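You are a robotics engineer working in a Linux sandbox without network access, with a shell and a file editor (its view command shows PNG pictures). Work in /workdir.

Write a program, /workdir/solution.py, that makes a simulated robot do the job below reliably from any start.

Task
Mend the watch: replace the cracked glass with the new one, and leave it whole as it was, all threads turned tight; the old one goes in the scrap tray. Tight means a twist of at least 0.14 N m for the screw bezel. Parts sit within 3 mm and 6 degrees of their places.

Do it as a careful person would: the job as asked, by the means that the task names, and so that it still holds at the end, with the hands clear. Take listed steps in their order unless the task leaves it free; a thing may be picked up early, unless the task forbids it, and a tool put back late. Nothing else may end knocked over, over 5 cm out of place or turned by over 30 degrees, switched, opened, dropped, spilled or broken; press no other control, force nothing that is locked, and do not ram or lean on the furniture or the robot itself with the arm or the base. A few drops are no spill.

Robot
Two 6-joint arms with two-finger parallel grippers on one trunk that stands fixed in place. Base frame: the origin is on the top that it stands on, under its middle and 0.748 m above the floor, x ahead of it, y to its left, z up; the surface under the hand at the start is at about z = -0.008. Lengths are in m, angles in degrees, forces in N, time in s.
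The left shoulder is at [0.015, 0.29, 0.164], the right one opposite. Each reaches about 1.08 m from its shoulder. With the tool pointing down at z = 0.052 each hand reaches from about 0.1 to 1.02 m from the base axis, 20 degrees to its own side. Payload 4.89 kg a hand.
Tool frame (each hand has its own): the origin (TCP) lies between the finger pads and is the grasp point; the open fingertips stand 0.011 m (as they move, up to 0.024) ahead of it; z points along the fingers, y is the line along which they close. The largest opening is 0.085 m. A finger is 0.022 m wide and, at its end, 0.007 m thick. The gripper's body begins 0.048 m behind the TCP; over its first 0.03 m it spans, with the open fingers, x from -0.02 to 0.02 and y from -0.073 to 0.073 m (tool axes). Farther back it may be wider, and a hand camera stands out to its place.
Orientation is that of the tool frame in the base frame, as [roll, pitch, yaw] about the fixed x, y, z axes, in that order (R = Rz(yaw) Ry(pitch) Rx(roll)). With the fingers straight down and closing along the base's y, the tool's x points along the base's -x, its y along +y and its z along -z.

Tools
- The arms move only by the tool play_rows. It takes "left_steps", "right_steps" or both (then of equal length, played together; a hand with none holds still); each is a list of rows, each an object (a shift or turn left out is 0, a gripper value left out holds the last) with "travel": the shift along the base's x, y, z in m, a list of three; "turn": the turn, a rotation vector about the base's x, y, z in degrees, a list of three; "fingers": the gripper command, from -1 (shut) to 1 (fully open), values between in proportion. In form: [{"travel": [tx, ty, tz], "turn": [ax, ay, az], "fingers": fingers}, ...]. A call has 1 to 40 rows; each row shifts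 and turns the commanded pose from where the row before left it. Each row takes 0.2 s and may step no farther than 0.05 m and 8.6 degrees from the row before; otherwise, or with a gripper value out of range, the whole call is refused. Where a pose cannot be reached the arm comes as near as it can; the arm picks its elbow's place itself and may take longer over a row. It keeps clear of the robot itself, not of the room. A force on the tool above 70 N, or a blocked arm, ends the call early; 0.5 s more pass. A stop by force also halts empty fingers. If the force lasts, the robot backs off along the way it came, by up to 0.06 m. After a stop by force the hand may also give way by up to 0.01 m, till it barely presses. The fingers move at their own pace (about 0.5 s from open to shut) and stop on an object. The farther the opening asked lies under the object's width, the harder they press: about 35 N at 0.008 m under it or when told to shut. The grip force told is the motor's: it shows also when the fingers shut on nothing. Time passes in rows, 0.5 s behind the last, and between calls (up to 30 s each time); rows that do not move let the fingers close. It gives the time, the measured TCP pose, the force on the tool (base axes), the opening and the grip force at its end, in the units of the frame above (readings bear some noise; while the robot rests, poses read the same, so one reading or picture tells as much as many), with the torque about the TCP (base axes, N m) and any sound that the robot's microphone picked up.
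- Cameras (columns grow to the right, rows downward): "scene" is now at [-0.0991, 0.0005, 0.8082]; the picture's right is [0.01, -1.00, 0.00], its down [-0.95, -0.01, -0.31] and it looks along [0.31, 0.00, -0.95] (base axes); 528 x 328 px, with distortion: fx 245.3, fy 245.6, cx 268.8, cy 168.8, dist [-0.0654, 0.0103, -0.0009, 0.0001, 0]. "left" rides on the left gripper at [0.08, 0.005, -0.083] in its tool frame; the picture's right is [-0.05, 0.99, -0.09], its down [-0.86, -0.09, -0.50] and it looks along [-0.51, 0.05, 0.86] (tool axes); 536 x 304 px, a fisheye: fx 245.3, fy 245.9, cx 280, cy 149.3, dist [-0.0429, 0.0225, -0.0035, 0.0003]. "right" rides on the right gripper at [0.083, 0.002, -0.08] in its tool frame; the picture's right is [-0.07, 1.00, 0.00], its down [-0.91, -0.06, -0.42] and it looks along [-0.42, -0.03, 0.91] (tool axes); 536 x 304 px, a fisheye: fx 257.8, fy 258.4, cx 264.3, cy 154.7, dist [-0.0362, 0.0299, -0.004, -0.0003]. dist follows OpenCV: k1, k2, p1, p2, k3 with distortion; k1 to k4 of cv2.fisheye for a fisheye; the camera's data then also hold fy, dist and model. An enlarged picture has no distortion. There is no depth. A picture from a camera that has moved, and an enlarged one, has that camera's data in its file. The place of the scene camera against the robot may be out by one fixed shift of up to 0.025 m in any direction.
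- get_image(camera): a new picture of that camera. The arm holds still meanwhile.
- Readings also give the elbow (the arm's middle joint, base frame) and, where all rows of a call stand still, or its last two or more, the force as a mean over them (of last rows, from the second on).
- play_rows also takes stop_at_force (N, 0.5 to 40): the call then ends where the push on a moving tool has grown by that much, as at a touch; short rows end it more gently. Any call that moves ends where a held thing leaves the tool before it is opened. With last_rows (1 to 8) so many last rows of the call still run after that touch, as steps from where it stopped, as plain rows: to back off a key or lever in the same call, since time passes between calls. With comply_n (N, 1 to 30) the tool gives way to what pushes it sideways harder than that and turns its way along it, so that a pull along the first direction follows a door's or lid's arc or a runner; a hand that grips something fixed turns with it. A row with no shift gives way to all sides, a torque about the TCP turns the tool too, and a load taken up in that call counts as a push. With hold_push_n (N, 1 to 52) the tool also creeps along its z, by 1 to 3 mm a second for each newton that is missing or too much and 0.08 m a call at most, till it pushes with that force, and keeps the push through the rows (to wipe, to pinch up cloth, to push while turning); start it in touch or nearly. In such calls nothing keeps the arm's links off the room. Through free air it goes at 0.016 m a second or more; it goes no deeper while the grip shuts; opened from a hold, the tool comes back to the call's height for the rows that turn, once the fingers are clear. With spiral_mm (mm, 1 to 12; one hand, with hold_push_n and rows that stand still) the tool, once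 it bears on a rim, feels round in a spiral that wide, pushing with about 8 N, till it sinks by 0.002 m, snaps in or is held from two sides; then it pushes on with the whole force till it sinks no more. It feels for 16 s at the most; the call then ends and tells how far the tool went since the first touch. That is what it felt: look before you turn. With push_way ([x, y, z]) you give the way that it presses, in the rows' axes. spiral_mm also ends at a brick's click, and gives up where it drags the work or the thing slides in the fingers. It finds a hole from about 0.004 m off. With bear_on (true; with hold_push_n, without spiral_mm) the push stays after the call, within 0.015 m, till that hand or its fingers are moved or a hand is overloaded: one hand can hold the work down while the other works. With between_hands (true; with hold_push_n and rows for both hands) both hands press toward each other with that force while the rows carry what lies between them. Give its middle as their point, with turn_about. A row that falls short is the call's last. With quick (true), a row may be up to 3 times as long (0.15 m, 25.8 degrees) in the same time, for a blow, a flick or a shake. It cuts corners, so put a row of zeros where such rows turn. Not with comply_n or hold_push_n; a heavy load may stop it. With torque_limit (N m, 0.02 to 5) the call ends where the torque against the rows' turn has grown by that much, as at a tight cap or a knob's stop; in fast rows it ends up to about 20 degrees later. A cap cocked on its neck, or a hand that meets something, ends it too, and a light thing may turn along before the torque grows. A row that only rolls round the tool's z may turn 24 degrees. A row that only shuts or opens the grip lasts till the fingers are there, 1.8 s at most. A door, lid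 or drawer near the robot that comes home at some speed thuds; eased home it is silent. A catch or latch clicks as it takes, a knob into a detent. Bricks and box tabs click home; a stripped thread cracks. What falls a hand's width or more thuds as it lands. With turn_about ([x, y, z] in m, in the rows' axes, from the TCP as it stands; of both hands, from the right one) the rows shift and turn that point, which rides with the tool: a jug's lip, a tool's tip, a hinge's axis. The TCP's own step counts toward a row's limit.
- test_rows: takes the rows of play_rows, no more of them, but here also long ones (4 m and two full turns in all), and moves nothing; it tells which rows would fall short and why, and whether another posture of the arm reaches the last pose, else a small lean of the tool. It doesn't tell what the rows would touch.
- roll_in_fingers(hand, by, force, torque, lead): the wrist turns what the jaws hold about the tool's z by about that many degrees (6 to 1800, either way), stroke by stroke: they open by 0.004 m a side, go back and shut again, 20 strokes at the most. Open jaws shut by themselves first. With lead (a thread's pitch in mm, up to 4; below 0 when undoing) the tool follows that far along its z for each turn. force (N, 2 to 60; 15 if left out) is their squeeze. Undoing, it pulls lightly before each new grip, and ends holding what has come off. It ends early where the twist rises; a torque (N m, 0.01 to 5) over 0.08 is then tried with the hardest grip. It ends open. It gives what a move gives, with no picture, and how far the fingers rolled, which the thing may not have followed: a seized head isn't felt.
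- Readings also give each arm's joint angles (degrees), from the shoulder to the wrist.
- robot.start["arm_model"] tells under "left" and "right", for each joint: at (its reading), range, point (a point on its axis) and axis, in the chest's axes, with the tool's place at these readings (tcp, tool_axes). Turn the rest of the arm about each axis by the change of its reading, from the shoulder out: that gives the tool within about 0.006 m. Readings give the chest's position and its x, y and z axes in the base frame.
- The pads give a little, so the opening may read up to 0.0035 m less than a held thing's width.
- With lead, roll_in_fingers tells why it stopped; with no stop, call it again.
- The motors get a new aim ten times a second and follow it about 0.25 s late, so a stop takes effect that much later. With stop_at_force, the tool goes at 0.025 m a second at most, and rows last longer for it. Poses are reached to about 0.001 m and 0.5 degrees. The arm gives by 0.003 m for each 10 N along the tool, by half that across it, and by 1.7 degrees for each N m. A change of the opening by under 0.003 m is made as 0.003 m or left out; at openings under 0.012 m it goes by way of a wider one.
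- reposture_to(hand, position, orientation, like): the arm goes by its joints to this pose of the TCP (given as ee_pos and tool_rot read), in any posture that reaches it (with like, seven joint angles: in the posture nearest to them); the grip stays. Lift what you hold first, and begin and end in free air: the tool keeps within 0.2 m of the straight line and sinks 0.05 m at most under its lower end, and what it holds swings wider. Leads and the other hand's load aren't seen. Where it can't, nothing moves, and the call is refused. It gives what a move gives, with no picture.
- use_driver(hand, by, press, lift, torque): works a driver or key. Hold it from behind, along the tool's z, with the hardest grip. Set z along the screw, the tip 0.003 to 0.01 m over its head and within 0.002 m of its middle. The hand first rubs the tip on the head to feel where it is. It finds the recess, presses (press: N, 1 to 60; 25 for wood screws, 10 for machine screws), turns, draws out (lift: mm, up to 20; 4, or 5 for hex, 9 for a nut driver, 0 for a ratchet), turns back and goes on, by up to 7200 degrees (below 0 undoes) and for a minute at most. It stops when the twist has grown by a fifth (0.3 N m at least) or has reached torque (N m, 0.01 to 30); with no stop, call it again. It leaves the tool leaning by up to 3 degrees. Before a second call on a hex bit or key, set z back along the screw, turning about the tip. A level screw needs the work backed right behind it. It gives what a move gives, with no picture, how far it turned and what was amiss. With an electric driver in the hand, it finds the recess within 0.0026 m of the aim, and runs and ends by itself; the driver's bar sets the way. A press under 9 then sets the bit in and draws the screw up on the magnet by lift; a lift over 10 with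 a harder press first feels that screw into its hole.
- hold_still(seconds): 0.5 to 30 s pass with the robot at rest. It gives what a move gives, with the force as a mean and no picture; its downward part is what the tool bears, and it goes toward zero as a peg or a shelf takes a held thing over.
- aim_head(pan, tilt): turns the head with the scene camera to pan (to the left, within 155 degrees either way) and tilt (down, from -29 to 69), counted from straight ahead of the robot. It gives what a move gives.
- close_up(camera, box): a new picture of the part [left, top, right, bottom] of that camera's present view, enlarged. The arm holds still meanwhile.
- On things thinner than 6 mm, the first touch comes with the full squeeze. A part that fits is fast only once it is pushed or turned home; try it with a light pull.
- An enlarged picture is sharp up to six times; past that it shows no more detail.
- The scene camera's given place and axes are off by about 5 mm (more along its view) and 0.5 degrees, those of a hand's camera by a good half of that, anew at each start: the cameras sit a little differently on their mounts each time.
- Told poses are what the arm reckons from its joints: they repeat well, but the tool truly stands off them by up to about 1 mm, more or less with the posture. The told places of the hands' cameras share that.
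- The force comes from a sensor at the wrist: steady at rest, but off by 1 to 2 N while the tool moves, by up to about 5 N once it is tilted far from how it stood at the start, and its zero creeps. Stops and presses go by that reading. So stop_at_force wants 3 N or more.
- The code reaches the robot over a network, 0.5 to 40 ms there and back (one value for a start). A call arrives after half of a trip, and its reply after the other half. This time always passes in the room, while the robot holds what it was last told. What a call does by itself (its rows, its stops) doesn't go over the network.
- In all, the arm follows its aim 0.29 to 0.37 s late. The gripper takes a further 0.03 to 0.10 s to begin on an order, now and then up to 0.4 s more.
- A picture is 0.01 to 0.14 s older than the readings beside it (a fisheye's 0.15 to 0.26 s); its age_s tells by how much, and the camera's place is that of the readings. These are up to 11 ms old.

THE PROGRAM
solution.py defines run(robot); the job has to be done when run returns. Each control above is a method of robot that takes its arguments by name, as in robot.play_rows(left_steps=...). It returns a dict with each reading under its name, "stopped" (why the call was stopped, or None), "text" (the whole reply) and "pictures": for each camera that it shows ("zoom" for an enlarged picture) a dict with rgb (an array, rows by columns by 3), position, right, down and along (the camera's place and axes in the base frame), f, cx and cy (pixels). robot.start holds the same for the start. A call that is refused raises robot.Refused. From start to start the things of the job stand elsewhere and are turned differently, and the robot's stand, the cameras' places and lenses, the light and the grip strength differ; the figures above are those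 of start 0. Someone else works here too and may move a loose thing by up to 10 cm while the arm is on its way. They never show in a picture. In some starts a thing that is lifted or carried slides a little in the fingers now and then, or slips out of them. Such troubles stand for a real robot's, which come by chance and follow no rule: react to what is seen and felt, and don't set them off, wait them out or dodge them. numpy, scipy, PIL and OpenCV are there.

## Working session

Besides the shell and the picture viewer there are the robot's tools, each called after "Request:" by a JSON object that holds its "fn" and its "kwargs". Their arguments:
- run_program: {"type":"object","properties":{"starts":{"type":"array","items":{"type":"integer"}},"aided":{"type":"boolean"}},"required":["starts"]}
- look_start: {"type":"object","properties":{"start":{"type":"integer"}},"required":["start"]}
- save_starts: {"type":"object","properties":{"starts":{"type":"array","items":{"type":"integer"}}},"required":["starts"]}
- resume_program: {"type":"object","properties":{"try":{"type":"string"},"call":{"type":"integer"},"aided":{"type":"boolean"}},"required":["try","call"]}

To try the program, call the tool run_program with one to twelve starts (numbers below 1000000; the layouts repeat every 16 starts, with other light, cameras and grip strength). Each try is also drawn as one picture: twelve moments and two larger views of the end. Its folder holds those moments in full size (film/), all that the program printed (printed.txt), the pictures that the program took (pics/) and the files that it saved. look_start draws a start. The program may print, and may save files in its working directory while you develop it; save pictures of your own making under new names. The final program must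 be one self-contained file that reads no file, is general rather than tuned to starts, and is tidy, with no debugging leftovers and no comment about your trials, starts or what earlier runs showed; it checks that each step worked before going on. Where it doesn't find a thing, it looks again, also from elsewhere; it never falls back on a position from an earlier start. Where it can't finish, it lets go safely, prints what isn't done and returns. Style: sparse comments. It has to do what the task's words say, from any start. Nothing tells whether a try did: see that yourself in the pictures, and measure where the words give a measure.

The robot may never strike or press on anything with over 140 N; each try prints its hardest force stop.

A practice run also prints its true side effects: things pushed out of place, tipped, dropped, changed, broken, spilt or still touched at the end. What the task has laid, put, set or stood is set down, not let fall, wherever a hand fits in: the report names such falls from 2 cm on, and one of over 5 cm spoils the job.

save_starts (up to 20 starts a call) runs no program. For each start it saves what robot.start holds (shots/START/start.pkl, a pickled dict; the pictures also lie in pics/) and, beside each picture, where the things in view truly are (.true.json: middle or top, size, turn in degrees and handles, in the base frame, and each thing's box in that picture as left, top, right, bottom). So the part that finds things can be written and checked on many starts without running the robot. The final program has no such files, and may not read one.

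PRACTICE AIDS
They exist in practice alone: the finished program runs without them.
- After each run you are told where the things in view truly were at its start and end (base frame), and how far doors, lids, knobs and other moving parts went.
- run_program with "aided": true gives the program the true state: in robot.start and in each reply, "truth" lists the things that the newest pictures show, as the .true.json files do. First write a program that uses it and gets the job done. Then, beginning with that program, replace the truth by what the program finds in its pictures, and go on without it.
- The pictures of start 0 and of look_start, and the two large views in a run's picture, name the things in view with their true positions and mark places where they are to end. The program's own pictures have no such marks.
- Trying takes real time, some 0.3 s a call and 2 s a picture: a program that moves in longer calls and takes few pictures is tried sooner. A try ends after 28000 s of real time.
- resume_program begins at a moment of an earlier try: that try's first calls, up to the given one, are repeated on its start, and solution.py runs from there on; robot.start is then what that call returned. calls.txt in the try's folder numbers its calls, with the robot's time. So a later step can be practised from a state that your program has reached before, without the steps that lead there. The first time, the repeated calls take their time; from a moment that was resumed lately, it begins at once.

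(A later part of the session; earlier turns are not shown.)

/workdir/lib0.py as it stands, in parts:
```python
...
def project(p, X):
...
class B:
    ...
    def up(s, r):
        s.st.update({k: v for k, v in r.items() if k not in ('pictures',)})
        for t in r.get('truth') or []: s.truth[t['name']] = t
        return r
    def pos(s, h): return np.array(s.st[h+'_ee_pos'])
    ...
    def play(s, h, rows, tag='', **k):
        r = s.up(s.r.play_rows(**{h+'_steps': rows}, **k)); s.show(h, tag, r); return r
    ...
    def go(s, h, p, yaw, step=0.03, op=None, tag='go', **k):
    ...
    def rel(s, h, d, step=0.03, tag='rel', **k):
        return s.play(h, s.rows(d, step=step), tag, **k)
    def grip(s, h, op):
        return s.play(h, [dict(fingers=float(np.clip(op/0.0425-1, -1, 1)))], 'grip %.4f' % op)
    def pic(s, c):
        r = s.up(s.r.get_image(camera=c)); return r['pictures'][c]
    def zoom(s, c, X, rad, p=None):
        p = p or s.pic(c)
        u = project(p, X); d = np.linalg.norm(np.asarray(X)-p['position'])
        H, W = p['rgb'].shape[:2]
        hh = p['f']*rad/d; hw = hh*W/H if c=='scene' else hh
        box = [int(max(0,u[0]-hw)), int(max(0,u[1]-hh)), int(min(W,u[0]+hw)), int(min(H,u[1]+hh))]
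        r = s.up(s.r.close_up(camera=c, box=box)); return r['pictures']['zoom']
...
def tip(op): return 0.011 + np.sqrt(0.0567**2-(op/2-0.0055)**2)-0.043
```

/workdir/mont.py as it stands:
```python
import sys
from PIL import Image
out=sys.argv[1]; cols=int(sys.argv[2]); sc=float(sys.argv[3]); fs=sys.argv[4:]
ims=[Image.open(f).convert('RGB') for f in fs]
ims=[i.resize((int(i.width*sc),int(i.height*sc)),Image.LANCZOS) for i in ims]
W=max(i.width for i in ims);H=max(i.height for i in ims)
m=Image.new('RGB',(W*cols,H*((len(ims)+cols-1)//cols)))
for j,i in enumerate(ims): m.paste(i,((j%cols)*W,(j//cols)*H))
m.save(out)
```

Request:
{"fn": "resume_program", "kwargs": {"try": "014_start4", "call": 129, "aided": true}}

```text
start 4: the program ran to its end; ended at 259 s after 43 calls; force stops 2, the hardest at 70 N; side effects: none; picture: runs/015_start4/film.png
truly, at the start (base frame, m): new glass middle [0.21, 0.168, -0.001], turned -158.0 degrees; sealing ring middle [0.191, 0.055, 0.035], turned -95.0 degrees; watch lid middle [0.191, 0.055, 0.038], turned -95.0 degrees; cracked glass middle [0.191, 0.055, 0.037], turned -95.0 degrees; scrap tray top [0.167, -0.139, -0.003], turned 146.0 degrees; leaflet middle [0.452, -0.083, 0.136], turned -81.0 degrees
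truly, at the end (base frame, m): new glass middle [0.21, 0.168, -0.001], turned -158.0 degrees; sealing ring middle [0.146, 0.165, 0.005], turned -139.0 degrees; screw bezel middle [0.28, 0.14, -0.002], turned 83.0 degrees; watch lid middle [0.11, 0.171, 0.0], turned -96.0 degrees; cracked glass middle [0.192, 0.055, 0.037], turned -99.0 degrees; scrap tray top [0.167, -0.139, -0.003], turned 146.0 degrees; scrap tray middle [0.167, -0.139, 0.002], turned 146.0 degrees; leaflet middle [0.452, -0.084, 0.136], turned -82.0 degrees
3, 2.0] 0.0484 31.8 [([0.149, 0.164, 0.011], 2), ([0.191, 0.056, 0.037], 0)]
at   [0.1911, 0.0556, 0.0607] [0.4, 0.3, 0.6] 0.0564 0.1 [([0.146, 0.165, 0.005], 24), ([0.191, 0.056, 0.037], 0)]
g47  [0.1911, 0.0555, 0.0605] [0.3, 0.3, 0.4] 0.0476 0.2 [([0.146, 0.165, 0.005], 24), ([0.191, 0.056, 0.037], 0)]
g36  [0.1916, 0.0555, 0.0623] [-0.1, 0.5, 3.7] 0.042 23.2 [([0.146, 0.165, 0.005], 24), ([0.192, 0.055, 0.037], 1)]
at   [0.1908, 0.0552, 0.0584] [-0.1, 0.4, 0.5] 0.056 0.1 [([0.146, 0.165, 0.005], 24), ([0.192, 0.055, 0.037], 0)]
g47  [0.1909, 0.0552, 0.0584] [0.2, 0.2, 0.5] 0.0472 0.1 [([0.146, 0.165, 0.005], 24), ([0.192, 0.055, 0.037], 0)]
g36  [0.1909, 0.0552, 0.0584] [-0.1, 0.1, 0.5] 0.0435 24.0 [([0.146, 0.165, 0.005], 24), ([0.19, 0.055, 0.037], 0)]
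at   [0.1907, 0.0552, 0.0572] [-0.1, -0.2, 0.2] 0.0568 0.0 [([0.146, 0.165, 0.005], 24), ([0.19, 0.055, 0.037], 0)]
g47  [0.1906, 0.0544, 0.0573] [0.4, 0.5, 0.6] 0.0476 0.0 [([0.146, 0.165, 0.005], 24), ([0.19, 0.055, 0.037], 0)]
g36  [0.1909, 0.0552, 0.0573] [0.1, 0.1, 0.4] 0.0435 27.9 [([0.146, 0.165, 0.005], 24), ([0.191, 0.055, 0.037], 0)]
at   [0.1907, 0.0544, 0.0551] [0.1, 0.3, -0.1] 0.0564 0.1 [([0.146, 0.165, 0.005], 24), ([0.191, 0.055, 0.037], 0)]
g47  [0.1906, 0.0545, 0.055] [0.2, 0.6, 0.4] 0.0476 0.0 [([0.146, 0.165, 0.005], 24), ([0.191, 0.055, 0.037], 0)]
g36  [0.1906, 0.0545, 0.0551] [0.3, 0.3, 0.6] 0.0435 27.8 [([0.146, 0.165, 0.005], 24), ([0.19, 0.055, 0.037], 0)]
at   [0.1918, 0.0553, 0.0542] [0.0, 0.1, 0.0] 0.0568 0.0 [([0.146, 0.165, 0.005], 24), ([0.19, 0.055, 0.037], 0)]
g47  [0.1918, 0.0553, 0.0541] [-0.2, 0.1, 0.1] 0.0476 0.0 [([0.146, 0.165, 0.005], 24), ([0.19, 0.055, 0.037], 0)]
g36  [0.1909, 0.0552, 0.0545] [0.2, 0.0, 0.4] 0.0435 27.2 [([0.146, 0.165, 0.005], 24), ([0.191, 0.055, 0.037], 0)]
at   [0.1906, 0.0554, 0.0529] [-0.2, 0.7, 0.3] 0.0568 0.0 [([0.146, 0.165, 0.005], 24), ([0.191, 0.055, 0.037], 0)]
g47  [0.1906, 0.0554, 0.0529] [-0.4, 0.7, 0.2] 0.0476 0.1 [([0.146, 0.165, 0.005], 24), ([0.191, 0.055, 0.037], 0)]
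g36  [0.1912, 0.0547, 0.0549] [-0.8, 1.1, 6.7] 0.0433 24.1 [([0.146, 0.165, 0.005], 24), ([0.191, 0.054, 0.037], 0)]
at   [0.191, 0.0554, 0.0506] [-0.6, 1.8, 2.8] 0.0568 0.1 [([0.146, 0.165, 0.005], 24), ([0.191, 0.054, 0.037], 0)]
g47  [0.1916, 0.0553, 0.0521] [1.4, 1.4, 6.2] 0.048 1.5 [([0.146, 0.165, 0.005], 24), ([0.192, 0.054, 0.037], 0)]
g36  [0.1918, 0.0555, 0.0545] [-0.2, 0.1, 0.5] 0.0433 30.8 [([0.146, 0.165, 0.005], 24), ([0.192, 0.055, 0.037], 0)]
```

```bash
cd /workdir; d=$(ls -d runs/*_start4 | tail -1); echo $d; head -8 $d/printed.txt; python3 mont.py pics/a.png 3 1 $d/pics/*zoom.png
```

```text
runs/015_start4
start [0.1912, 0.0553, 0.0595] [0.3, 0.7, -0.3] 0.0484 31.2 [([0.191, 0.055, 0.041], 0), ([0.191, 0.056, 0.037], 0)]
lift [0.1913, 0.0548, 0.0901] [0.3, 0.7, -0.1] 0.0484 31.2 [([0.191, 0.055, 0.072], 0), ([0.191, 0.056, 0.037], 0)]
set [0.1503, 0.1643, 0.029] [0.4, 0.3, 2.0] 0.0484 31.8 [([0.149, 0.164, 0.011], 2), ([0.191, 0.056, 0.037], 0)]
at   [0.1911, 0.0556, 0.0607] [0.4, 0.3, 0.6] 0.0564 0.1 [([0.146, 0.165, 0.005], 24), ([0.191, 0.056, 0.037], 0)]
g47  [0.1911, 0.0555, 0.0605] [0.3, 0.3, 0.4] 0.0476 0.2 [([0.146, 0.165, 0.005], 24), ([0.191, 0.056, 0.037], 0)]
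g36  [0.1916, 0.0555, 0.0623] [-0.1, 0.5, 3.7] 0.042 23.2 [([0.146, 0.165, 0.005], 24), ([0.192, 0.055, 0.037], 1)]
at   [0.1908, 0.0552, 0.0584] [-0.1, 0.4, 0.5] 0.056 0.1 [([0.146, 0.165, 0.005], 24), ([0.192, 0.055, 0.037], 0)]
g47  [0.1909, 0.0552, 0.0584] [0.2, 0.2, 0.5] 0.0472 0.1 [([0.146, 0.165, 0.005], 24), ([0.192, 0.055, 0.037], 0)]
```

View /workdir/pics/a.png

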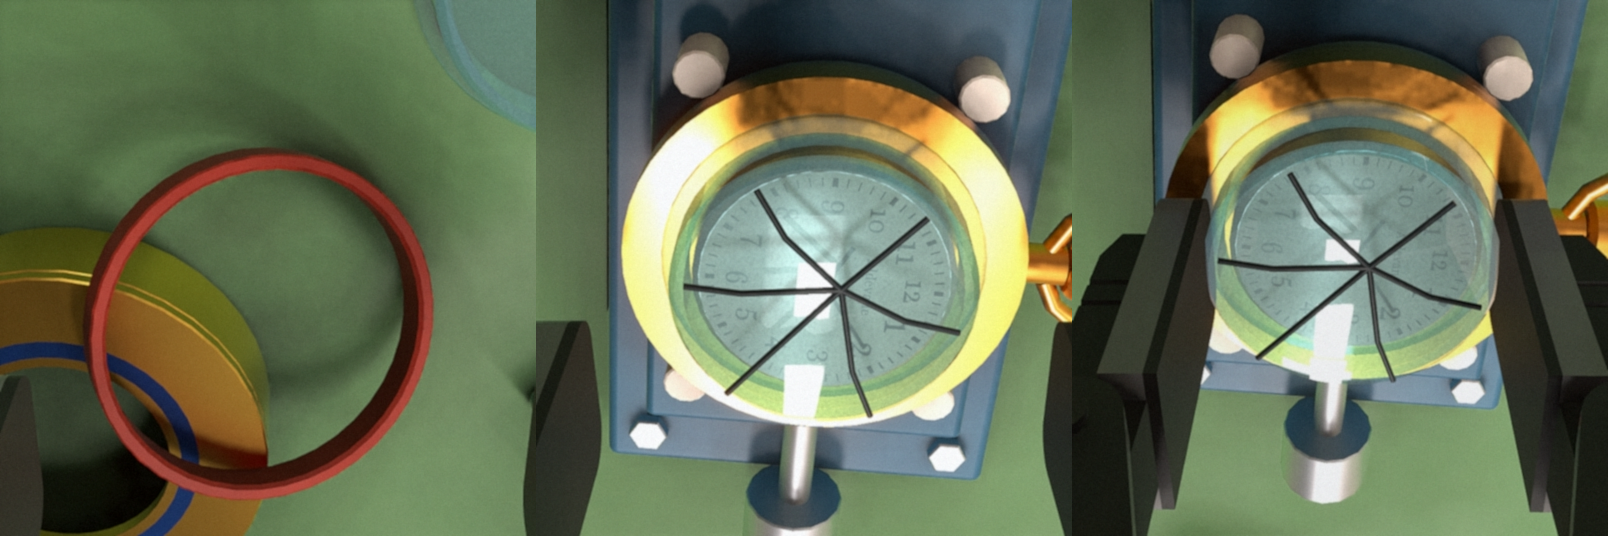

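```bash
cd /workdir; sed -n 130,146p runs/015_start4/calls.txt | tr '\n' ';'; cat lib0.py > solution.py; cat >> solution.py <<'EOF'
def run(robot):
    b=B(robot); h='left'; b.quiet=True
    W=np.array([0.191,0.055,0.038]); zt=-0.007; R=90
    def t(tag):
        print(tag,b.st['left_ee_pos'],b.st['left_force'],b.st['left_opening'],b.st['left_finger_force'],[(b.truth[n]['centre'],b.truth[n]['tilt']) for n in ('cracked glass',)])
    b.pic(h); t('start')
    for op in (0.048,0.046,0.0445,0.0438):
        b.go(h,[W[0],W[1],0.055],R,step=0.01)
        b.grip(h,op); t('g   ')
        b.rel(h,[0,0,0.003],step=0.001); t('up  ')
        b.rel(h,[0,0,-0.003],step=0.001)
        b.grip(h,0.056)
    b.grip(h,0.036); t('grip')
    for d in (0.0007,0.0007,0.0007,-0.0021,-0.0007,-0.0007,-0.0007,0.0021):
        b.rel(h,[0,d,0]); t('side')
    b.rel(h,[0,0,0.07],step=0.005); b.zoom(h,W+[0,0,0.03],0.05);b.zoom(h,W-[0,0,0.005],0.04)
EOF
```

```text
130 217.7 s get_image;131 219.6 s play_rows;132 221.4 s play_rows;133 222.9 s play_rows;134 224.1 s play_rows;135 225.2 s play_rows;136 226.0 s play_rows;137 226.0 s get_image;138 226.1 s close_up;139 227.1 s play_rows;140 229.0 s play_rows;141 229.0 s get_image;142 229.0 s close_up;143 230.1 s play_rows;144 231.1 s play_rows;145 232.2 s play_rows;146 233.2 s play_rows;
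```

Request:
{"fn": "resume_program", "kwargs": {"try": "015_start4", "call": 140, "aided": true}}

```text
start 4: the program ran to its end; ended at 263 s after 35 calls; force stops 1, the hardest at 70 N; side effects: hunter old glass is still touched; picture: runs/016_start4/film.png
truly, at the start (base frame, m): new glass middle [0.21, 0.168, -0.001], turned -158.0 degrees; sealing ring middle [0.191, 0.055, 0.035], turned -95.0 degrees; watch lid middle [0.191, 0.055, 0.038], turned -95.0 degrees; cracked glass middle [0.191, 0.055, 0.037], turned -95.0 degrees; scrap tray top [0.167, -0.139, -0.003], turned 146.0 degrees; leaflet middle [0.452, -0.083, 0.136], turned -81.0 degrees
truly, at the end (base frame, m): new glass middle [0.21, 0.168, -0.001], turned -158.0 degrees; sealing ring middle [0.146, 0.165, 0.005], turned -139.0 degrees; screw bezel middle [0.28, 0.14, -0.002], turned 83.0 degrees; watch lid middle [0.11, 0.171, 0.0], turned -96.0 degrees; cracked glass middle [0.19, 0.055, 0.107], turned -95.0 degrees; scrap tray top [0.167, -0.139, -0.003], turned 146.0 degrees; scrap tray middle [0.167, -0.139, 0.002], turned 146.0 degrees; leaflet middle [0.452, -0.084, 0.136], turned -82.0 degrees
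start [0.1914, 0.0542, 0.0794] [-0.3, 0.4, 0.7] 0.0564 0.1 [([0.191, 0.056, 0.037], 0)]
g    [0.1913, 0.0559, 0.0548] [-0.1, 0.6, 0.7] 0.0484 0.1 [([0.191, 0.056, 0.037], 0)]
up   [0.1912, 0.056, 0.0577] [0.0, 0.3, 0.6] 0.0484 0.1 [([0.191, 0.056, 0.037], 0)]
g    [0.1912, 0.0547, 0.0554] [-0.1, 0.3, 0.5] 0.0463 0.1 [([0.191, 0.056, 0.037], 0)]
up   [0.1909, 0.0548, 0.0584] [-0.5, 0.5, 0.3] 0.0463 0.0 [([0.191, 0.056, 0.037], 0)]
g    [0.191, 0.0547, 0.0551] [-0.3, 0.4, 0.5] 0.0444 0.0 [([0.191, 0.056, 0.037], 0)]
up   [0.1912, 0.055, 0.0582] [0.1, 0.1, 0.1] 0.0444 0.1 [([0.191, 0.056, 0.037], 0)]
g    [0.1905, 0.0549, 0.0551] [2.2, -0.2, 1.3] 0.0435 0.8 [([0.19, 0.055, 0.037], 0)]
up   [0.1905, 0.0546, 0.0577] [0.5, 0.2, 0.5] 0.0435 0.3 [([0.19, 0.055, 0.039], 1)]
grip [0.1905, 0.055, 0.0549] [0.0, 0.0, 0.8] 0.0435 28.1 [([0.19, 0.055, 0.037], 0)]
side [0.1909, 0.0555, 0.055] [1.2, -1.4, 0.6] 0.0435 27.4 [([0.191, 0.055, 0.037], 0)]
side [0.1912, 0.0556, 0.055] [1.4, -3.6, 0.2] 0.0435 27.7 [([0.191, 0.056, 0.037], 0)]
side [0.1911, 0.0557, 0.0551] [3.6, -7.9, 0.2] 0.0435 27.5 [([0.191, 0.056, 0.037], 0)]
side [0.1908, 0.0553, 0.0551] [1.2, -0.6, 0.3] 0.0435 28.3 [([0.191, 0.055, 0.037], 0)]
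side [0.1907, 0.0543, 0.0548] [-0.1, 0.0, 0.5] 0.0435 27.6 [([0.19, 0.054, 0.037], 0)]
side [0.1909, 0.0539, 0.0549] [0.6, 2.6, 0.3] 0.0435 27.3 [([0.191, 0.054, 0.037], 0)]
side [0.1909, 0.0539, 0.0549] [0.4, 2.8, 0.3] 0.0435 27.4 [([0.191, 0.054, 0.037], 0)]
side [0.1904, 0.0547, 0.0549] [1.9, -0.4, 0.0] 0.0435 27.8 [([0.19, 0.055, 0.037], 0)]
```

```bash
cd /workdir; d=$(ls -d runs/*_start4 | tail -1); echo $d; python3 mont.py pics/a.png 3 1 $d/pics/*zoom.png
```

```text
runs/016_start4
```

View /workdir/pics/a.png

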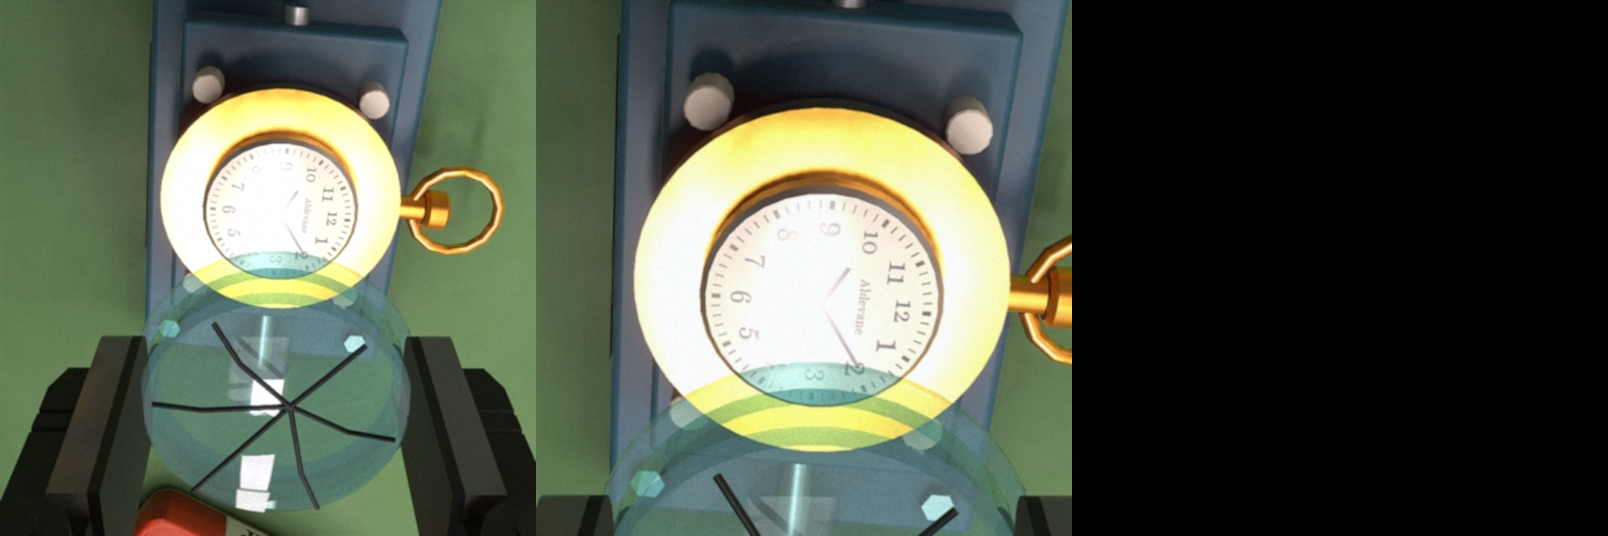

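```bash
cd /workdir; cat lib0.py > solution.py; cat >> solution.py <<'EOF'
def run(robot):
    b=B(robot); h='left'; b.quiet=True
    W=np.array([0.191,0.055,0.038]); zt=-0.007; R=90
    def t(tag):
        print(tag,np.round((b.pos(h)-[*W[:2],0.055])*1000,1),b.st['left_force'],b.st['left_opening'],[(np.round((np.array(b.truth[n]['centre'])-[*W[:2],z])*1000).astype(int).tolist(),b.truth[n]['yaw'],b.truth[n]['tilt']) for n,z in (('sealing ring',0.035),('cracked glass',0.0366))])
    b.pic(h)
    for k in range(6):
        b.go(h,[W[0],W[1],0.033+tip(0.049)],R,step=0.01)
        b.grip(h,0.04); t('grip')
        b.rel(h,[0,0,0.004]); t('up4 ')
        if b.truth['cracked glass']['centre'][2]>0.0375:
            b.rel(h,[0,0,-0.003]); t('up1 ')
            a=0.0025
            for d in ([a,0,0],[-a,a,0],[-a,-a,0],[a,-a,0],[0,a,0]):
                b.rel(h,d); t('  w ')
            b.rel(h,[0,0,0.003]); t('up4 ')
        b.rel(h,[0,0,-0.0045],step=0.001); t('back')
        b.grip(h,0.056); b.rel(h,[0,0,0.01]); print()
EOF
```

```text
(no output)
```

Request:
{"fn": "resume_program", "kwargs": {"try": "010_start4", "call": 74, "aided": true}}

```text
start 4: the program ran to its end; ended at 230 s after 65 calls; force stops 0; side effects: none; picture: runs/017_start4/film.png
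truly, at the start (base frame, m): new glass middle [0.21, 0.168, -0.001], turned -158.0 degrees; sealing ring middle [0.191, 0.055, 0.035], turned -95.0 degrees; watch lid middle [0.191, 0.055, 0.038], turned -95.0 degrees; cracked glass middle [0.191, 0.055, 0.037], turned -95.0 degrees; scrap tray top [0.167, -0.139, -0.003], turned 146.0 degrees; leaflet middle [0.452, -0.083, 0.136], turned -81.0 degrees
truly, at the end (base frame, m): new glass middle [0.21, 0.168, -0.001], turned -158.0 degrees; sealing ring middle [0.191, 0.053, 0.035], turned -97.0 degrees; screw bezel middle [0.28, 0.14, -0.002], turned 83.0 degrees; watch lid middle [0.11, 0.171, 0.0], turned -96.0 degrees; cracked glass middle [0.191, 0.054, 0.037], turned -97.0 degrees; scrap tray top [0.167, -0.139, -0.003], turned 146.0 degrees; scrap tray middle [0.167, -0.139, 0.002], turned 146.0 degrees; leaflet middle [0.452, -0.084, 0.136], turned -82.0 degrees
84 [([0, 0, 0], -96.0, 0), ([0, 0, -1], -95.0, 0)]

grip [ 0.1  0.3 -0.6] [0.0, 0.1, 1.2] 0.0484 [([0, 0, 0], -96.0, 0), ([0, 0, -1], -95.0, 0)]
up4  [0.1 0.2 3.2] [0.2, 0.1, 0.3] 0.0484 [([0, 0, 4], -96.0, 0), ([0, -1, 2], -96.0, 4)]
up1  [0.1 0.3 0.1] [-0.2, 0.2, 0.2] 0.0484 [([0, 0, 1], -96.0, 0), ([0, -1, 0], -96.0, 1)]
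  w  [ 2.2 -0.1 -0.1] [-0.3, 0.0, 0.3] 0.0484 [([2, 0, 1], -96.0, 0), ([1, -1, 0], -97.0, 0)]
  w  [0.2 2.2 0. ] [0.5, -0.9, 0.2] 0.0484 [([0, 2, 1], -96.0, 0), ([0, 1, 0], -96.0, 0)]
  w  [-1.6  0.4  0.1] [4.5, 1.8, 0.0] 0.0484 [([-2, 0, 1], -96.0, 0), ([-1, 0, 0], -96.0, 0)]
  w  [-0.5 -1.3 -0.2] [0.5, 5.8, 0.4] 0.0484 [([-1, -2, 1], -97.0, 0), ([0, -1, 0], -97.0, 0)]
  w  [-0.6 -0.3 -0.2] [-0.4, 0.7, -0.1] 0.0484 [([-1, -1, 1], -97.0, 0), ([0, 0, 0], -96.0, 0)]
up4  [-0.6 -0.3  3. ] [0.0, 0.5, 0.3] 0.0484 [([-1, -1, 4], -97.0, 0), ([0, 0, 0], -97.0, 0)]
back [-0.3 -0.6 -0.8] [0.1, 0.0, 2.6] 0.0484 [([-1, -1, 0], -97.0, 0), ([0, 0, -1], -97.0, 0)]

grip [-0.2  0.3 -0.7] [-0.1, 0.4, 0.7] 0.0484 [([-1, -1, 0], -97.0, 0), ([0, 0, -1], -97.0, 0)]
up4  [-0.4  0.2  3.7] [-0.3, 0.3, 0.0] 0.0484 [([-1, -1, 4], -97.0, 0), ([-1, -1, 2], -97.0, 5)]
up1  [-0.5  0.3  0.4] [0.1, 0.6, 0.0] 0.0484 [([-1, -1, 1], -97.0, 0), ([0, 0, 0], -97.0, 1)]
  w  [2.2 0.3 0.5] [-2.4, 0.8, 0.8] 0.0484 [([2, -1, 1], -97.0, 0), ([1, -1, 0], -97.0, 0)]
  w  [0.4 2.3 0.2] [0.1, -0.3, 0.6] 0.0484 [([0, 1, 1], -97.0, 0), ([0, 1, 0], -97.0, 0)]
  w  [-1.4  0.3  0.2] [3.9, 3.6, 0.5] 0.0484 [([-2, -1, 1], -97.0, 0), ([-1, -1, 0], -97.0, 0)]
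  w  [-0.2 -0.9  0.1] [-1.1, 7.9, 1.6] 0.0484 [([0, -2, 1], -97.0, 0), ([0, -1, 0], -97.0, 0)]
  w  [-0.1 -0.2  0.1] [0.0, 0.7, 0.2] 0.0484 [([0, -1, 1], -97.0, 0), ([0, 0, 0], -97.0, 0)]
up4  [-0.1 -0.2  3.3] [0.0, 0.3, 0.2] 0.0484 [([0, -1, 4], -97.0, 0), ([0, -1, 0], -97.0, 0)]
back [ 0.1 -0.4 -0.7] [-0.5, 0.1, 2.2] 0.0484 [([0, -2, 0], -97.0, 0), ([0, -1, -1], -97.0, 0)]

grip [-0.4  0.9 -1.1] [0.2, 0.8, 0.7] 0.0484 [([0, -1, 0], -97.0, 0), ([0, -1, -1], -97.0, 0)]
up4  [-0.1 -0.4  3. ] [0.5, 0.8, 0.0] 0.0484 [([0, -2, 4], -97.0, 0), ([0, -1, 0], -97.0, 0)]
back [-0.4  0.  -1. ] [-0.7, 0.8, 2.9] 0.0484 [([-1, -2, 0], -97.0, 0), ([0, -1, 0], -97.0, 0)]

grip [ 0.7  0.2 -1.1] [-0.3, 0.1, 0.4] 0.0484 [([0, -2, 0], -97.0, 0), ([0, -1, -1], -97.0, 0)]
up4  [0.5 0.2 2.7] [-0.4, 0.6, 0.4] 0.0484 [([0, -2, 4], -97.0, 0), ([0, -1, 0], -97.0, 0)]
back [ 0.8  0.1 -1.1] [-0.1, 0.5, 0.6] 0.0484 [([0, -2, 0], -97.0, 0), ([0, -1, -1], -97.0, 0)]
```

```bash
cd /workdir; d=$(ls -d runs/*_start4 | tail -1); echo $d; wc -l $d/printed.txt; head -n -26 $d/printed.txt
```

```text
runs/017_start4
52 runs/017_start4/printed.txt
grip [ 0.   0.3 -0.5] [-0.3, 0.0, 0.6] 0.0489 [([0, 0, 0], -96.0, 0), ([0, 0, -1], -95.0, 0)]
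up4  [0.  0.1 3.6] [0.1, 0.3, 0.1] 0.0489 [([0, 0, 4], -96.0, 0), ([0, 0, 1], -96.0, 5)]
up1  [-0.1  0.   0.5] [0.0, 0.3, -0.3] 0.0489 [([0, 0, 1], -96.0, 0), ([0, 0, 0], -96.0, 1)]
  w  [2.2 0.1 0.5] [-2.6, 0.1, 0.0] 0.0489 [([2, 0, 1], -96.0, 0), ([1, 0, 0], -96.0, 0)]
  w  [0.6 2.1 0.7] [0.7, -2.4, -0.2] 0.0489 [([0, 2, 1], -96.0, 0), ([0, 1, 0], -96.0, 0)]
  w  [-1.8  0.2  0.7] [3.9, 1.0, -0.3] 0.0489 [([-2, 0, 1], -96.0, 0), ([-1, 0, 0], -96.0, 0)]
  w  [ 0.1 -1.7  0.6] [-0.2, 3.4, 0.1] 0.0489 [([0, -2, 1], -96.0, 0), ([0, -1, 0], -96.0, 0)]
  w  [0.  0.3 0.4] [0.1, 0.2, -0.3] 0.0489 [([0, 0, 1], -96.0, 0), ([0, 0, 0], -96.0, 0)]
up4  [0.1 0.1 3.8] [0.1, 0.6, -0.2] 0.0489 [([0, 0, 4], -96.0, 0), ([0, 0, 0], -96.0, 0)]
back [ 0.1  0.5 -0.4] [0.1, 0.1, 1.0] 0.0489 [([0, 0, 0], -96.0, 0), ([0, 0, -1], -96.0, 0)]

grip [ 0.   0.5 -0.6] [0.3, 0.2, 0.4] 0.0484 [([0, 0, 0], -96.0, 0), ([0, 0, -1], -96.0, 0)]
up4  [0.2 0.5 3.7] [-0.3, 0.2, -0.3] 0.0484 [([0, 0, 5], -96.0, 0), ([0, 0, 4], -96.0, 0)]
up1  [0.2 0.4 0.7] [-0.1, 0.3, -0.3] 0.0484 [([0, 0, 2], -96.0, 0), ([0, 0, 1], -96.0, 0)]
  w  [1.4 0.1 0.4] [-5.3, 0.3, 0.4] 0.0484 [([1, 0, 1], -96.0, 0), ([1, 0, 1], -96.0, 0)]
  w  [0.7 1.1 0.6] [0.3, -4.3, -0.1] 0.0484 [([0, 1, 1], -96.0, 0), ([0, 1, 1], -96.0, 0)]
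  w  [-1.3  0.1  0.8] [4.1, 0.2, 0.1] 0.0484 [([-1, 0, 2], -96.0, 0), ([-1, 0, 1], -95.0, 0)]
  w  [-0.2 -0.8  0.6] [-0.1, 5.9, 0.6] 0.0484 [([-1, -1, 1], -96.0, 0), ([0, -1, 0], -95.0, 1)]
  w  [0.1 0.1 0.2] [0.3, 0.9, 0.6] 0.0484 [([0, 0, 1], -96.0, 0), ([0, 0, 0], -95.0, 1)]
up4  [0.2 0.2 3.3] [0.0, 0.6, -0.3] 0.0484 [([0, 0, 4], -96.0, 0), ([0, 0, 1], -95.0, 5)]
back [ 0.4  0.  -0.6] [-0.1, 0.3, 1.1] 0.0484 [([0, 0, 0], -96.0, 0), ([0, 0, -1], -95.0, 0)]

grip [ 0.1  0.3 -0.6] [0.0, 0.1, 1.2] 0.0484 [([0, 0, 0], -96.0, 0), ([0, 0, -1], -95.0, 0)]
up4  [0.1 0.2 3.2] [0.2, 0.1, 0.3] 0.0484 [([0, 0, 4], -96.0, 0), ([0, -1, 2], -96.0, 4)]
up1  [0.1 0.3 0.1] [-0.2, 0.2, 0.2] 0.0484 [([0, 0, 1], -96.0, 0), ([0, -1, 0], -96.0, 1)]
  w  [ 2.2 -0.1 -0.1] [-0.3, 0.0, 0.3] 0.0484 [([2, 0, 1], -96.0, 0), ([1, -1, 0], -97.0, 0)]
```

```bash
cd /workdir; cat lib0.py > solution.py; cat >> solution.py <<'EOF'
def run(robot):
    b=B(robot); out=[]
    for h in ('left','right'):
        sg=1 if h=='left' else -1
        for z in (0.015,0.06):
            for yaw in range(-30,301,30):
                y0=b.yaw(h); c=np.array([0.2,0,z])
                for a in range(60,301,15):
                    d=np.array([np.cos(np.radians(a)),np.sin(np.radians(a)),0])*0.01
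                    rows=[dict(travel=(np.array([0.4,sg*0.1,0.3])-b.pos(h)).tolist()),dict(travel=(c+[0.1,0,0]-[0.4,sg*0.1,0.3]).tolist()),dict(turn=[0,0,(sg*yaw-y0)/2]),dict(turn=[0,0,(sg*yaw-y0)/2]),dict(travel=[-0.1,0,0])]+[dict(travel=d.tolist())]*35
                    if h=='right' and (z>0.05 or yaw%90): continue
                    r=robot.test_rows(**{h+'_steps':rows})
                    out.append((h,z,yaw,a,r['text']))
    pickle.dump(out,open('reach.pkl','wb'))
    for o in out[40:200:40]: print(o)
EOF
```

```text
(no output)
```

Request:
{"fn": "run_program", "kwargs": {"starts": [2], "aided": true}}

```text
start 2: the program ran to its end; ended at 16 s after 476 calls; force stops 0; side effects: none; picture: runs/018_start2/film.png
truly, at the start (base frame, m): new glass middle [0.11, -0.012, 0.005], turned 168.0 degrees; sealing ring middle [0.164, 0.111, 0.038], turned -88.0 degrees; watch lid middle [0.164, 0.111, 0.04], turned -88.0 degrees; cracked glass middle [0.164, 0.111, 0.039], turned -88.0 degrees; scrap tray top [0.184, -0.187, 0.003], turned -105.0 degrees; leaflet middle [0.432, 0.18, 0.138], turned -105.0 degrees
truly, at the end (base frame, m): new glass middle [0.11, -0.012, 0.005], turned 168.0 degrees; sealing ring middle [0.164, 0.111, 0.038], turned -88.0 degrees; watch lid middle [0.164, 0.111, 0.04], turned -88.0 degrees; cracked glass middle [0.164, 0.111, 0.039], turned -88.0 degrees; scrap tray top [0.184, -0.187, 0.003], turned -105.0 degrees; leaflet middle [0.432, 0.18, 0.138], turned -105.0 degrees
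('left', 0.015, 30, 150, 'every row is in reach')
('left', 0.015, 90, 240, 'left hand would fall short: row 24, 25, 26, 27, 28, 29, 30, 31, 32, 33, 34, 35, 36, 37, 38, 39, 40 (row 24: the arm would meet the other arm; short by 0.008 m and 0.0 degrees; no clear posture reaches the last pose from here)')
('left', 0.015, 180, 75, "left hand would fall short: row 34, 35, 36, 37, 38, 39, 40 (row 34: the arm would meet the robot's body; short by 0.008 m and 0.0 degrees; no clear posture reaches the last pose from here; it does with the tool turned by [-11.0, 11.0, 0.0] degrees about the base axes)")
('left', 0.015, 240, 165, "left hand would fall short: row 18, 19, 20, 21, 22, 23, 24, 25, 26, 27, 28, 29, 30, 31, 32, 33, 34, 35, 36, 37, 38, 39, 40 (row 18: the arm would meet the robot's body; short by 0.004 m and 0.0 degrees; another posture of the arm reaches the last pose)")
```

```bash
cd /workdir; find runs/018_start2 -name '*.pkl'; cat > reachplot.py <<'EOF'
import pickle,re,numpy as np,cv2,glob,collections
out=pickle.load(open(glob.glob('runs/018_start2/**/reach.pkl',recursive=True)[0],'rb'))
G=collections.OrderedDict(); why=collections.Counter()
for h,z,yaw,a,t in out:
    m=re.search(r'\(row (\d+): ([^;]*);',t)
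    n=35 if not m else int(m[1])-6
    w=m[2] if m else ''; why[w]+=1
    G.setdefault((h,z,yaw),[]).append((0.2+n*0.01*np.cos(np.radians(a)),n*0.01*np.sin(np.radians(a)),w))
print(why)
tiles=[]
S=520
def P(x,y): return (int(195-y*S),int(200-x*S))
for (h,z,yaw),pts in G.items():
    if z>0.05: continue
    im=np.full((260,390,3),255,np.uint8)
    for v in np.arange(-0.3,0.41,0.1):
        cv2.line(im,P(v,-1),P(v,1),(220,220,220));cv2.line(im,P(-1,v),P(1,v),(220,220,220))
    cv2.circle(im,P(0,0),int(0.05*S),(0,0,0))
    for zz,c in ((0.06,(0,160,0)),(0.015,(255,0,0))):
        if (h,zz,yaw) in G: cv2.polylines(im,[np.array([P(x,y) for x,y,w in G[h,zz,yaw]])],False,c)
    for x,y,w in pts: cv2.circle(im,P(x,y),3,(0,0,255) if 'body' in w else (0,200,255) if 'other' in w else (0,0,0) if w else (0,200,0),-1)
    for p in [(.097,.059),(.106,.076),(.094,.115),(.136,.148),(.159,.021),(.204,-.07),(.165,.156)]: cv2.drawMarker(im,P(*p),(200,0,200),0,6)
    for p in [(.066,.176),(.11,-.012),(.048,-.165),(.21,.168)]: cv2.drawMarker(im,P(*p),(200,150,0),1,6)
    cv2.putText(im,f'{h} {yaw}',(150,20),0,0.6,(0,0,0))
    tiles.append(im)
cv2.imwrite('pics/a.png',np.vstack([np.hstack(tiles[i:i+4]) for i in range(0,16,4)]))
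EOF
python3 reachplot.py
```

```text
runs/018_start2/reach.pkl
Counter({"the arm would meet the robot's body": 245, '': 101, 'the arm would meet the other arm': 95, 'joint 6 at its end (1 is at the shoulder)': 35})
```

View /workdir/pics/a.png

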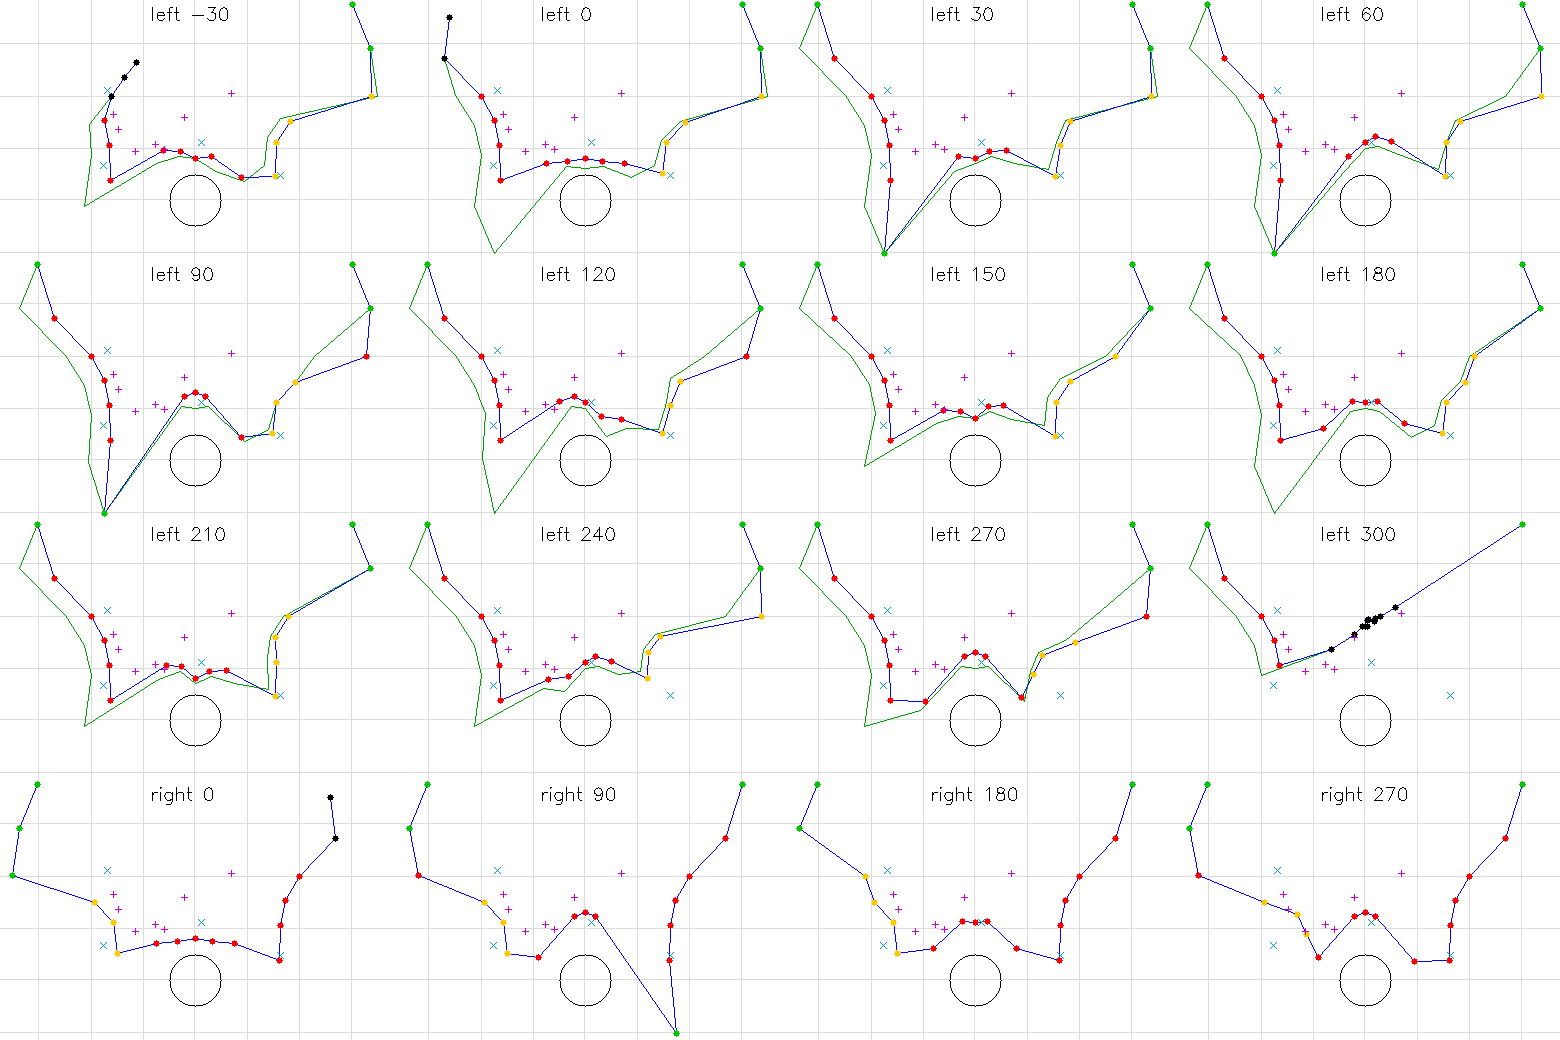

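```bash
cd /workdir; cat lib0.py > solution.py; cat >> solution.py <<'EOF'
def run(robot):
    b=B(robot); h='left'; b.quiet=True
    W=np.array([0.1908,0.0548,0.038]); zt=-0.007; R=30
    def t(tag,r=None,n='screw bezel'):
        ex=[l[:150] for l in r['text'].split('\n') if not l.startswith(('clock','left_','right_','chest','head')) and 'joints allow' not in l] if r else ''
        print(tag,b.st['clock'],np.round((b.pos(h)-[*W[:2],0.0544])*1000,1),b.st['left_tool_rot'],b.st['left_force'],b.st['left_ft_torque'][2],b.st['left_opening'],b.truth[n]['centre'],b.truth[n]['yaw'],b.truth[n]['tilt'],[e for e in ex if 'as much' not in e])
    b.pic(h)
    for i in range(4):
        b.go(h,[W[0],W[1],0.07],R); t('go')
    for dx,dy in ((0.002,0),(0,0.001),(0,0)):
        b.go(h,[W[0]+dx,W[1]+dy,0.068],R);b.go(h,[W[0]+dx,W[1]+dy,0.068],R)
        t('down',b.rel(h,[0,0,-0.016],step=0.001,stop_at_force=4))
    b.zoom(h,W,0.04)
    for i in range(3):
        r=b.up(robot.roll_in_fingers(hand=h,by=1400,force=20,lead=1.0,torque=0.2)); t('roll',r)
        if r['stopped']: break
    b.zoom(h,W,0.04)
    b.go(h,[W[0],W[1],0.0544],60); t('at')
    t('grip',b.grip(h,0))
    for i in range(6):
        r=b.play(h,[dict(turn=[0,0,-0.5]),{},{}]); t('turn',r)
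        if abs(b.st['left_ft_torque'][2])>0.25: break
    t('open',b.grip(h,0.064))
EOF
```

```text
(no output)
```

Request:
{"fn": "resume_program", "kwargs": {"try": "008_start4", "call": 65, "aided": true}}

```text
start 4: the program ran to its end; ended at 270 s after 26 calls; force stops 0; side effects: none; picture: runs/019_start4/film.png
truly, at the start (base frame, m): new glass middle [0.21, 0.168, -0.001], turned -158.0 degrees; sealing ring middle [0.191, 0.055, 0.035], turned -95.0 degrees; watch lid middle [0.191, 0.055, 0.038], turned -95.0 degrees; cracked glass middle [0.191, 0.055, 0.037], turned -95.0 degrees; scrap tray top [0.167, -0.139, -0.003], turned 146.0 degrees; leaflet middle [0.452, -0.083, 0.136], turned -81.0 degrees
truly, at the end (base frame, m): new glass middle [0.21, 0.168, -0.001], turned -158.0 degrees; sealing ring middle [0.191, 0.055, 0.035], turned -95.0 degrees; screw bezel middle [0.191, 0.055, 0.036], turned 102.0 degrees; watch lid middle [0.11, 0.171, 0.0], turned -96.0 degrees; cracked glass middle [0.191, 0.055, 0.037], turned -95.0 degrees; scrap tray top [0.167, -0.139, -0.003], turned 146.0 degrees; scrap tray middle [0.167, -0.139, 0.002], turned 146.0 degrees; leaflet middle [0.452, -0.083, 0.136], turned -81.0 degrees
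go 160.9 [ 0.6 -0.4 15.3] [179.9, -0.2, 30.3] [-0.1, 0.3, 0.1] 0.01 0.0545 [0.191, 0.054, 0.051] 24.0 1 []
go 161.8 [-0.4 -0.5 15.2] [-179.8, 0.2, 29.8] [0.1, -0.1, -0.3] 0.01 0.0545 [0.19, 0.054, 0.051] 23.0 1 []
go 162.6 [ 0.5  0.4 15.9] [179.9, -0.2, 29.8] [-0.2, 0.5, -0.2] 0.0 0.0545 [0.19, 0.055, 0.051] 23.0 1 []
go 163.5 [-0.5 -0.4 15.6] [-179.8, 0.2, 30.3] [0.0, 0.6, -0.4] 0.0 0.0545 [0.189, 0.054, 0.051] 24.0 1 []
down 168.2 [1.  0.  3.3] [179.9, -0.1, 29.8] [0.0, 0.1, 0.8] 0.0 0.0545 [0.191, 0.055, 0.038] 23.0 0 []
down 172.5 [ 0.6 -0.2  4. ] [179.7, -0.1, 29.8] [0.2, 0.9, 1.0] 0.0 0.0545 [0.191, 0.055, 0.038] 21.0 0 []
down 176.8 [ 0.2 -0.4  4.4] [179.7, -0.1, 29.8] [0.1, 0.1, 0.7] 0.02 0.054 [0.191, 0.055, 0.038] 20.0 0 []
roll 237.7 [ 0.6 -0.5  2.4] [-179.5, 0.3, -20.6] [0.2, 0.2, -0.1] 0.0 0.068 [0.191, 0.055, 0.036] 149.0 0 ['fingers rolled: 950.0', 'strokes: 6']
roll 259.5 [ 0.4 -0.4  3.5] [179.0, 0.2, 174.1] [-0.3, 0.2, 0.3] -0.02 0.0676 [0.191, 0.055, 0.036] 103.0 0 ['fingers rolled: 38.0', 'strokes: 2', 'stopped: the twist at the wrist rose to the torque asked for']
at 263.2 [ 0.7 -0.8  0.6] [179.9, 0.0, 60.1] [-0.4, 0.5, 0.6] 0.01 0.0676 [0.191, 0.055, 0.036] 103.0 0 []
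grip 264.9 [ 0.5 -0.7  0.8] [179.9, 0.0, 60.1] [-0.4, 0.8, 0.6] 0.01 0.0547 [0.191, 0.055, 0.036] 103.0 0 []
turn 266.1 [ 0.5 -0.7  0.8] [179.9, 0.0, 60.0] [-0.4, 0.3, 0.4] 0.24 0.0547 [0.191, 0.055, 0.036] 103.0 0 []
turn 267.4 [ 0.5 -0.7  0.8] [179.9, 0.0, 59.4] [0.0, 0.4, 0.5] 0.25 0.0547 [0.191, 0.055, 0.036] 102.0 0 []
turn 268.6 [ 0.5 -0.7  0.8] [179.9, 0.0, 58.8] [-0.1, 0.2, 0.3] 0.26 0.0547 [0.191, 0.055, 0.036] 101.0 0 []
open 269.7 [ 0.5 -0.7  0.7] [179.9, 0.0, 58.6] [0.2, 0.5, 0.5] 0.01 0.0636 [0.191, 0.055, 0.036] 102.0 0 []
```

```bash
cd /workdir; cat lib0.py > solution.py; cat >> solution.py <<'EOF'
def run(robot):
    b=B(robot)
    for p,t in ((80,35),(-80,35),(0,35)):
        r=robot.aim_head(pan=p,tilt=t); print(r['head pan, tilt'],r['clock'],list(r['pictures'])); b.pic('scene')
EOF
```

```text
(no output)
```

Request:
{"fn": "run_program", "kwargs": {"starts": [0,11,13], "aided": true}}

```text
start 0: the program ran to its end; ended at 7 s after 6 calls; force stops 0; side effects: none; picture: runs/020_start0/film.png
truly, at the start (base frame, m): new glass middle [0.167, 0.01, -0.003], turned -59.0 degrees; watch lid middle [0.097, 0.059, 0.033], turned -84.0 degrees; scrap tray top [0.119, -0.2, -0.005], turned -163.0 degrees; leaflet middle [0.437, -0.044, 0.126], turned -95.0 degrees
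truly, at the end (base frame, m): new glass middle [0.167, 0.01, -0.003], turned -59.0 degrees; leaflet middle [0.437, -0.044, 0.126], turned -95.0 degrees
[80.1, 35.0] 2.0 []
[-80.1, 35.0] 4.9 []
[-0.1, 35.0] 6.9 []

start 11: the program ran to its end; ended at 6 s after 6 calls; force stops 0; side effects: none; picture: runs/020_start11/film.png
truly, at the start (base frame, m): new glass middle [0.257, 0.044, 0.004], turned 126.0 degrees; sealing ring middle [0.204, -0.07, 0.036], turned 97.0 degrees; watch lid middle [0.204, -0.07, 0.038], turned 97.0 degrees; cracked glass middle [0.204, -0.07, 0.037], turned 97.0 degrees; scrap tray top [0.163, 0.232, 0.002], turned 91.0 degrees
truly, at the end (base frame, m): new glass middle [0.257, 0.044, 0.004], turned 126.0 degrees; watch lid middle [0.204, -0.07, 0.038], turned 97.0 degrees; cracked glass middle [0.204, -0.07, 0.037], turned 97.0 degrees
[80.0, 35.0] 1.4 []
[-79.9, 35.0] 4.3 []
[0.1, 35.0] 6.3 []

start 13: the program ran to its end; ended at 7 s after 6 calls; force stops 0; side effects: none; picture: runs/020_start13/film.png
truly, at the start (base frame, m): new glass middle [0.048, -0.165, 0.001], turned -107.0 degrees; sealing ring middle [0.159, 0.021, 0.034], turned -95.0 degrees; watch lid middle [0.159, 0.021, 0.036], turned -95.0 degrees; cracked glass middle [0.159, 0.021, 0.035], turned -95.0 degrees; scrap tray top [0.213, -0.192, -0.001], turned -17.0 degrees; leaflet middle [0.469, -0.042, 0.125], turned -102.0 degrees
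truly, at the end (base frame, m): sealing ring middle [0.159, 0.021, 0.034], turned -95.0 degrees; watch lid middle [0.159, 0.021, 0.036], turned -95.0 degrees; cracked glass middle [0.159, 0.021, 0.035], turned -95.0 degrees; scrap tray top [0.213, -0.192, -0.001], turned -17.0 degrees; leaflet middle [0.469, -0.042, 0.125], turned -102.0 degrees
[80.1, 35.1] 2.2 []
[-79.9, 35.1] 5.2 []
[0.1, 35.1] 7.2 []
```

```bash
cd /workdir; cat > room.py <<'EOF'
import glob,json,numpy as np,cv2
from lib0 import project
T=[]
for d in sorted(glob.glob('runs/020_*')+glob.glob('runs/02[12]_*')):
    row=[]
    for f in sorted(glob.glob(d+'/pics/*scene.png'))[-3:]:
        p={k:(np.array(v) if isinstance(v,list) else v) for k,v in json.load(open(f[:-3]+'json')).items()}
        im=cv2.imread(f)
        for x in np.arange(-0.6,1.01,0.2):
            for y in np.arange(-1.2,1.21,0.2):
                X=np.array([x,y,-0.005]); v=X-p['position']
                if v@p['along']/np.linalg.norm(v)<0.6: continue
                u=project(p,X).astype(int); cv2.circle(im,tuple(u),2,(0,0,255),-1)
                if abs(x-0.2)<.01 or abs(y)<.01: cv2.putText(im,'%.1f,%.1f'%(x,y),tuple(u),0,0.33,(0,255,255))
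        row.append(im)
    T.append(np.hstack(row))
cv2.imwrite('pics/a.png',np.vstack(T))
EOF
python3 room.py; ls runs
```

```text
002_start1
003_start4
005_start4
006_start4
007_start4
008_start4
009_start4
010_start4
011_start4
012_start4
013_start4
014_start4
015_start4
016_start4
017_start4
018_start2
019_start4
020_start0
020_start11
020_start13
```

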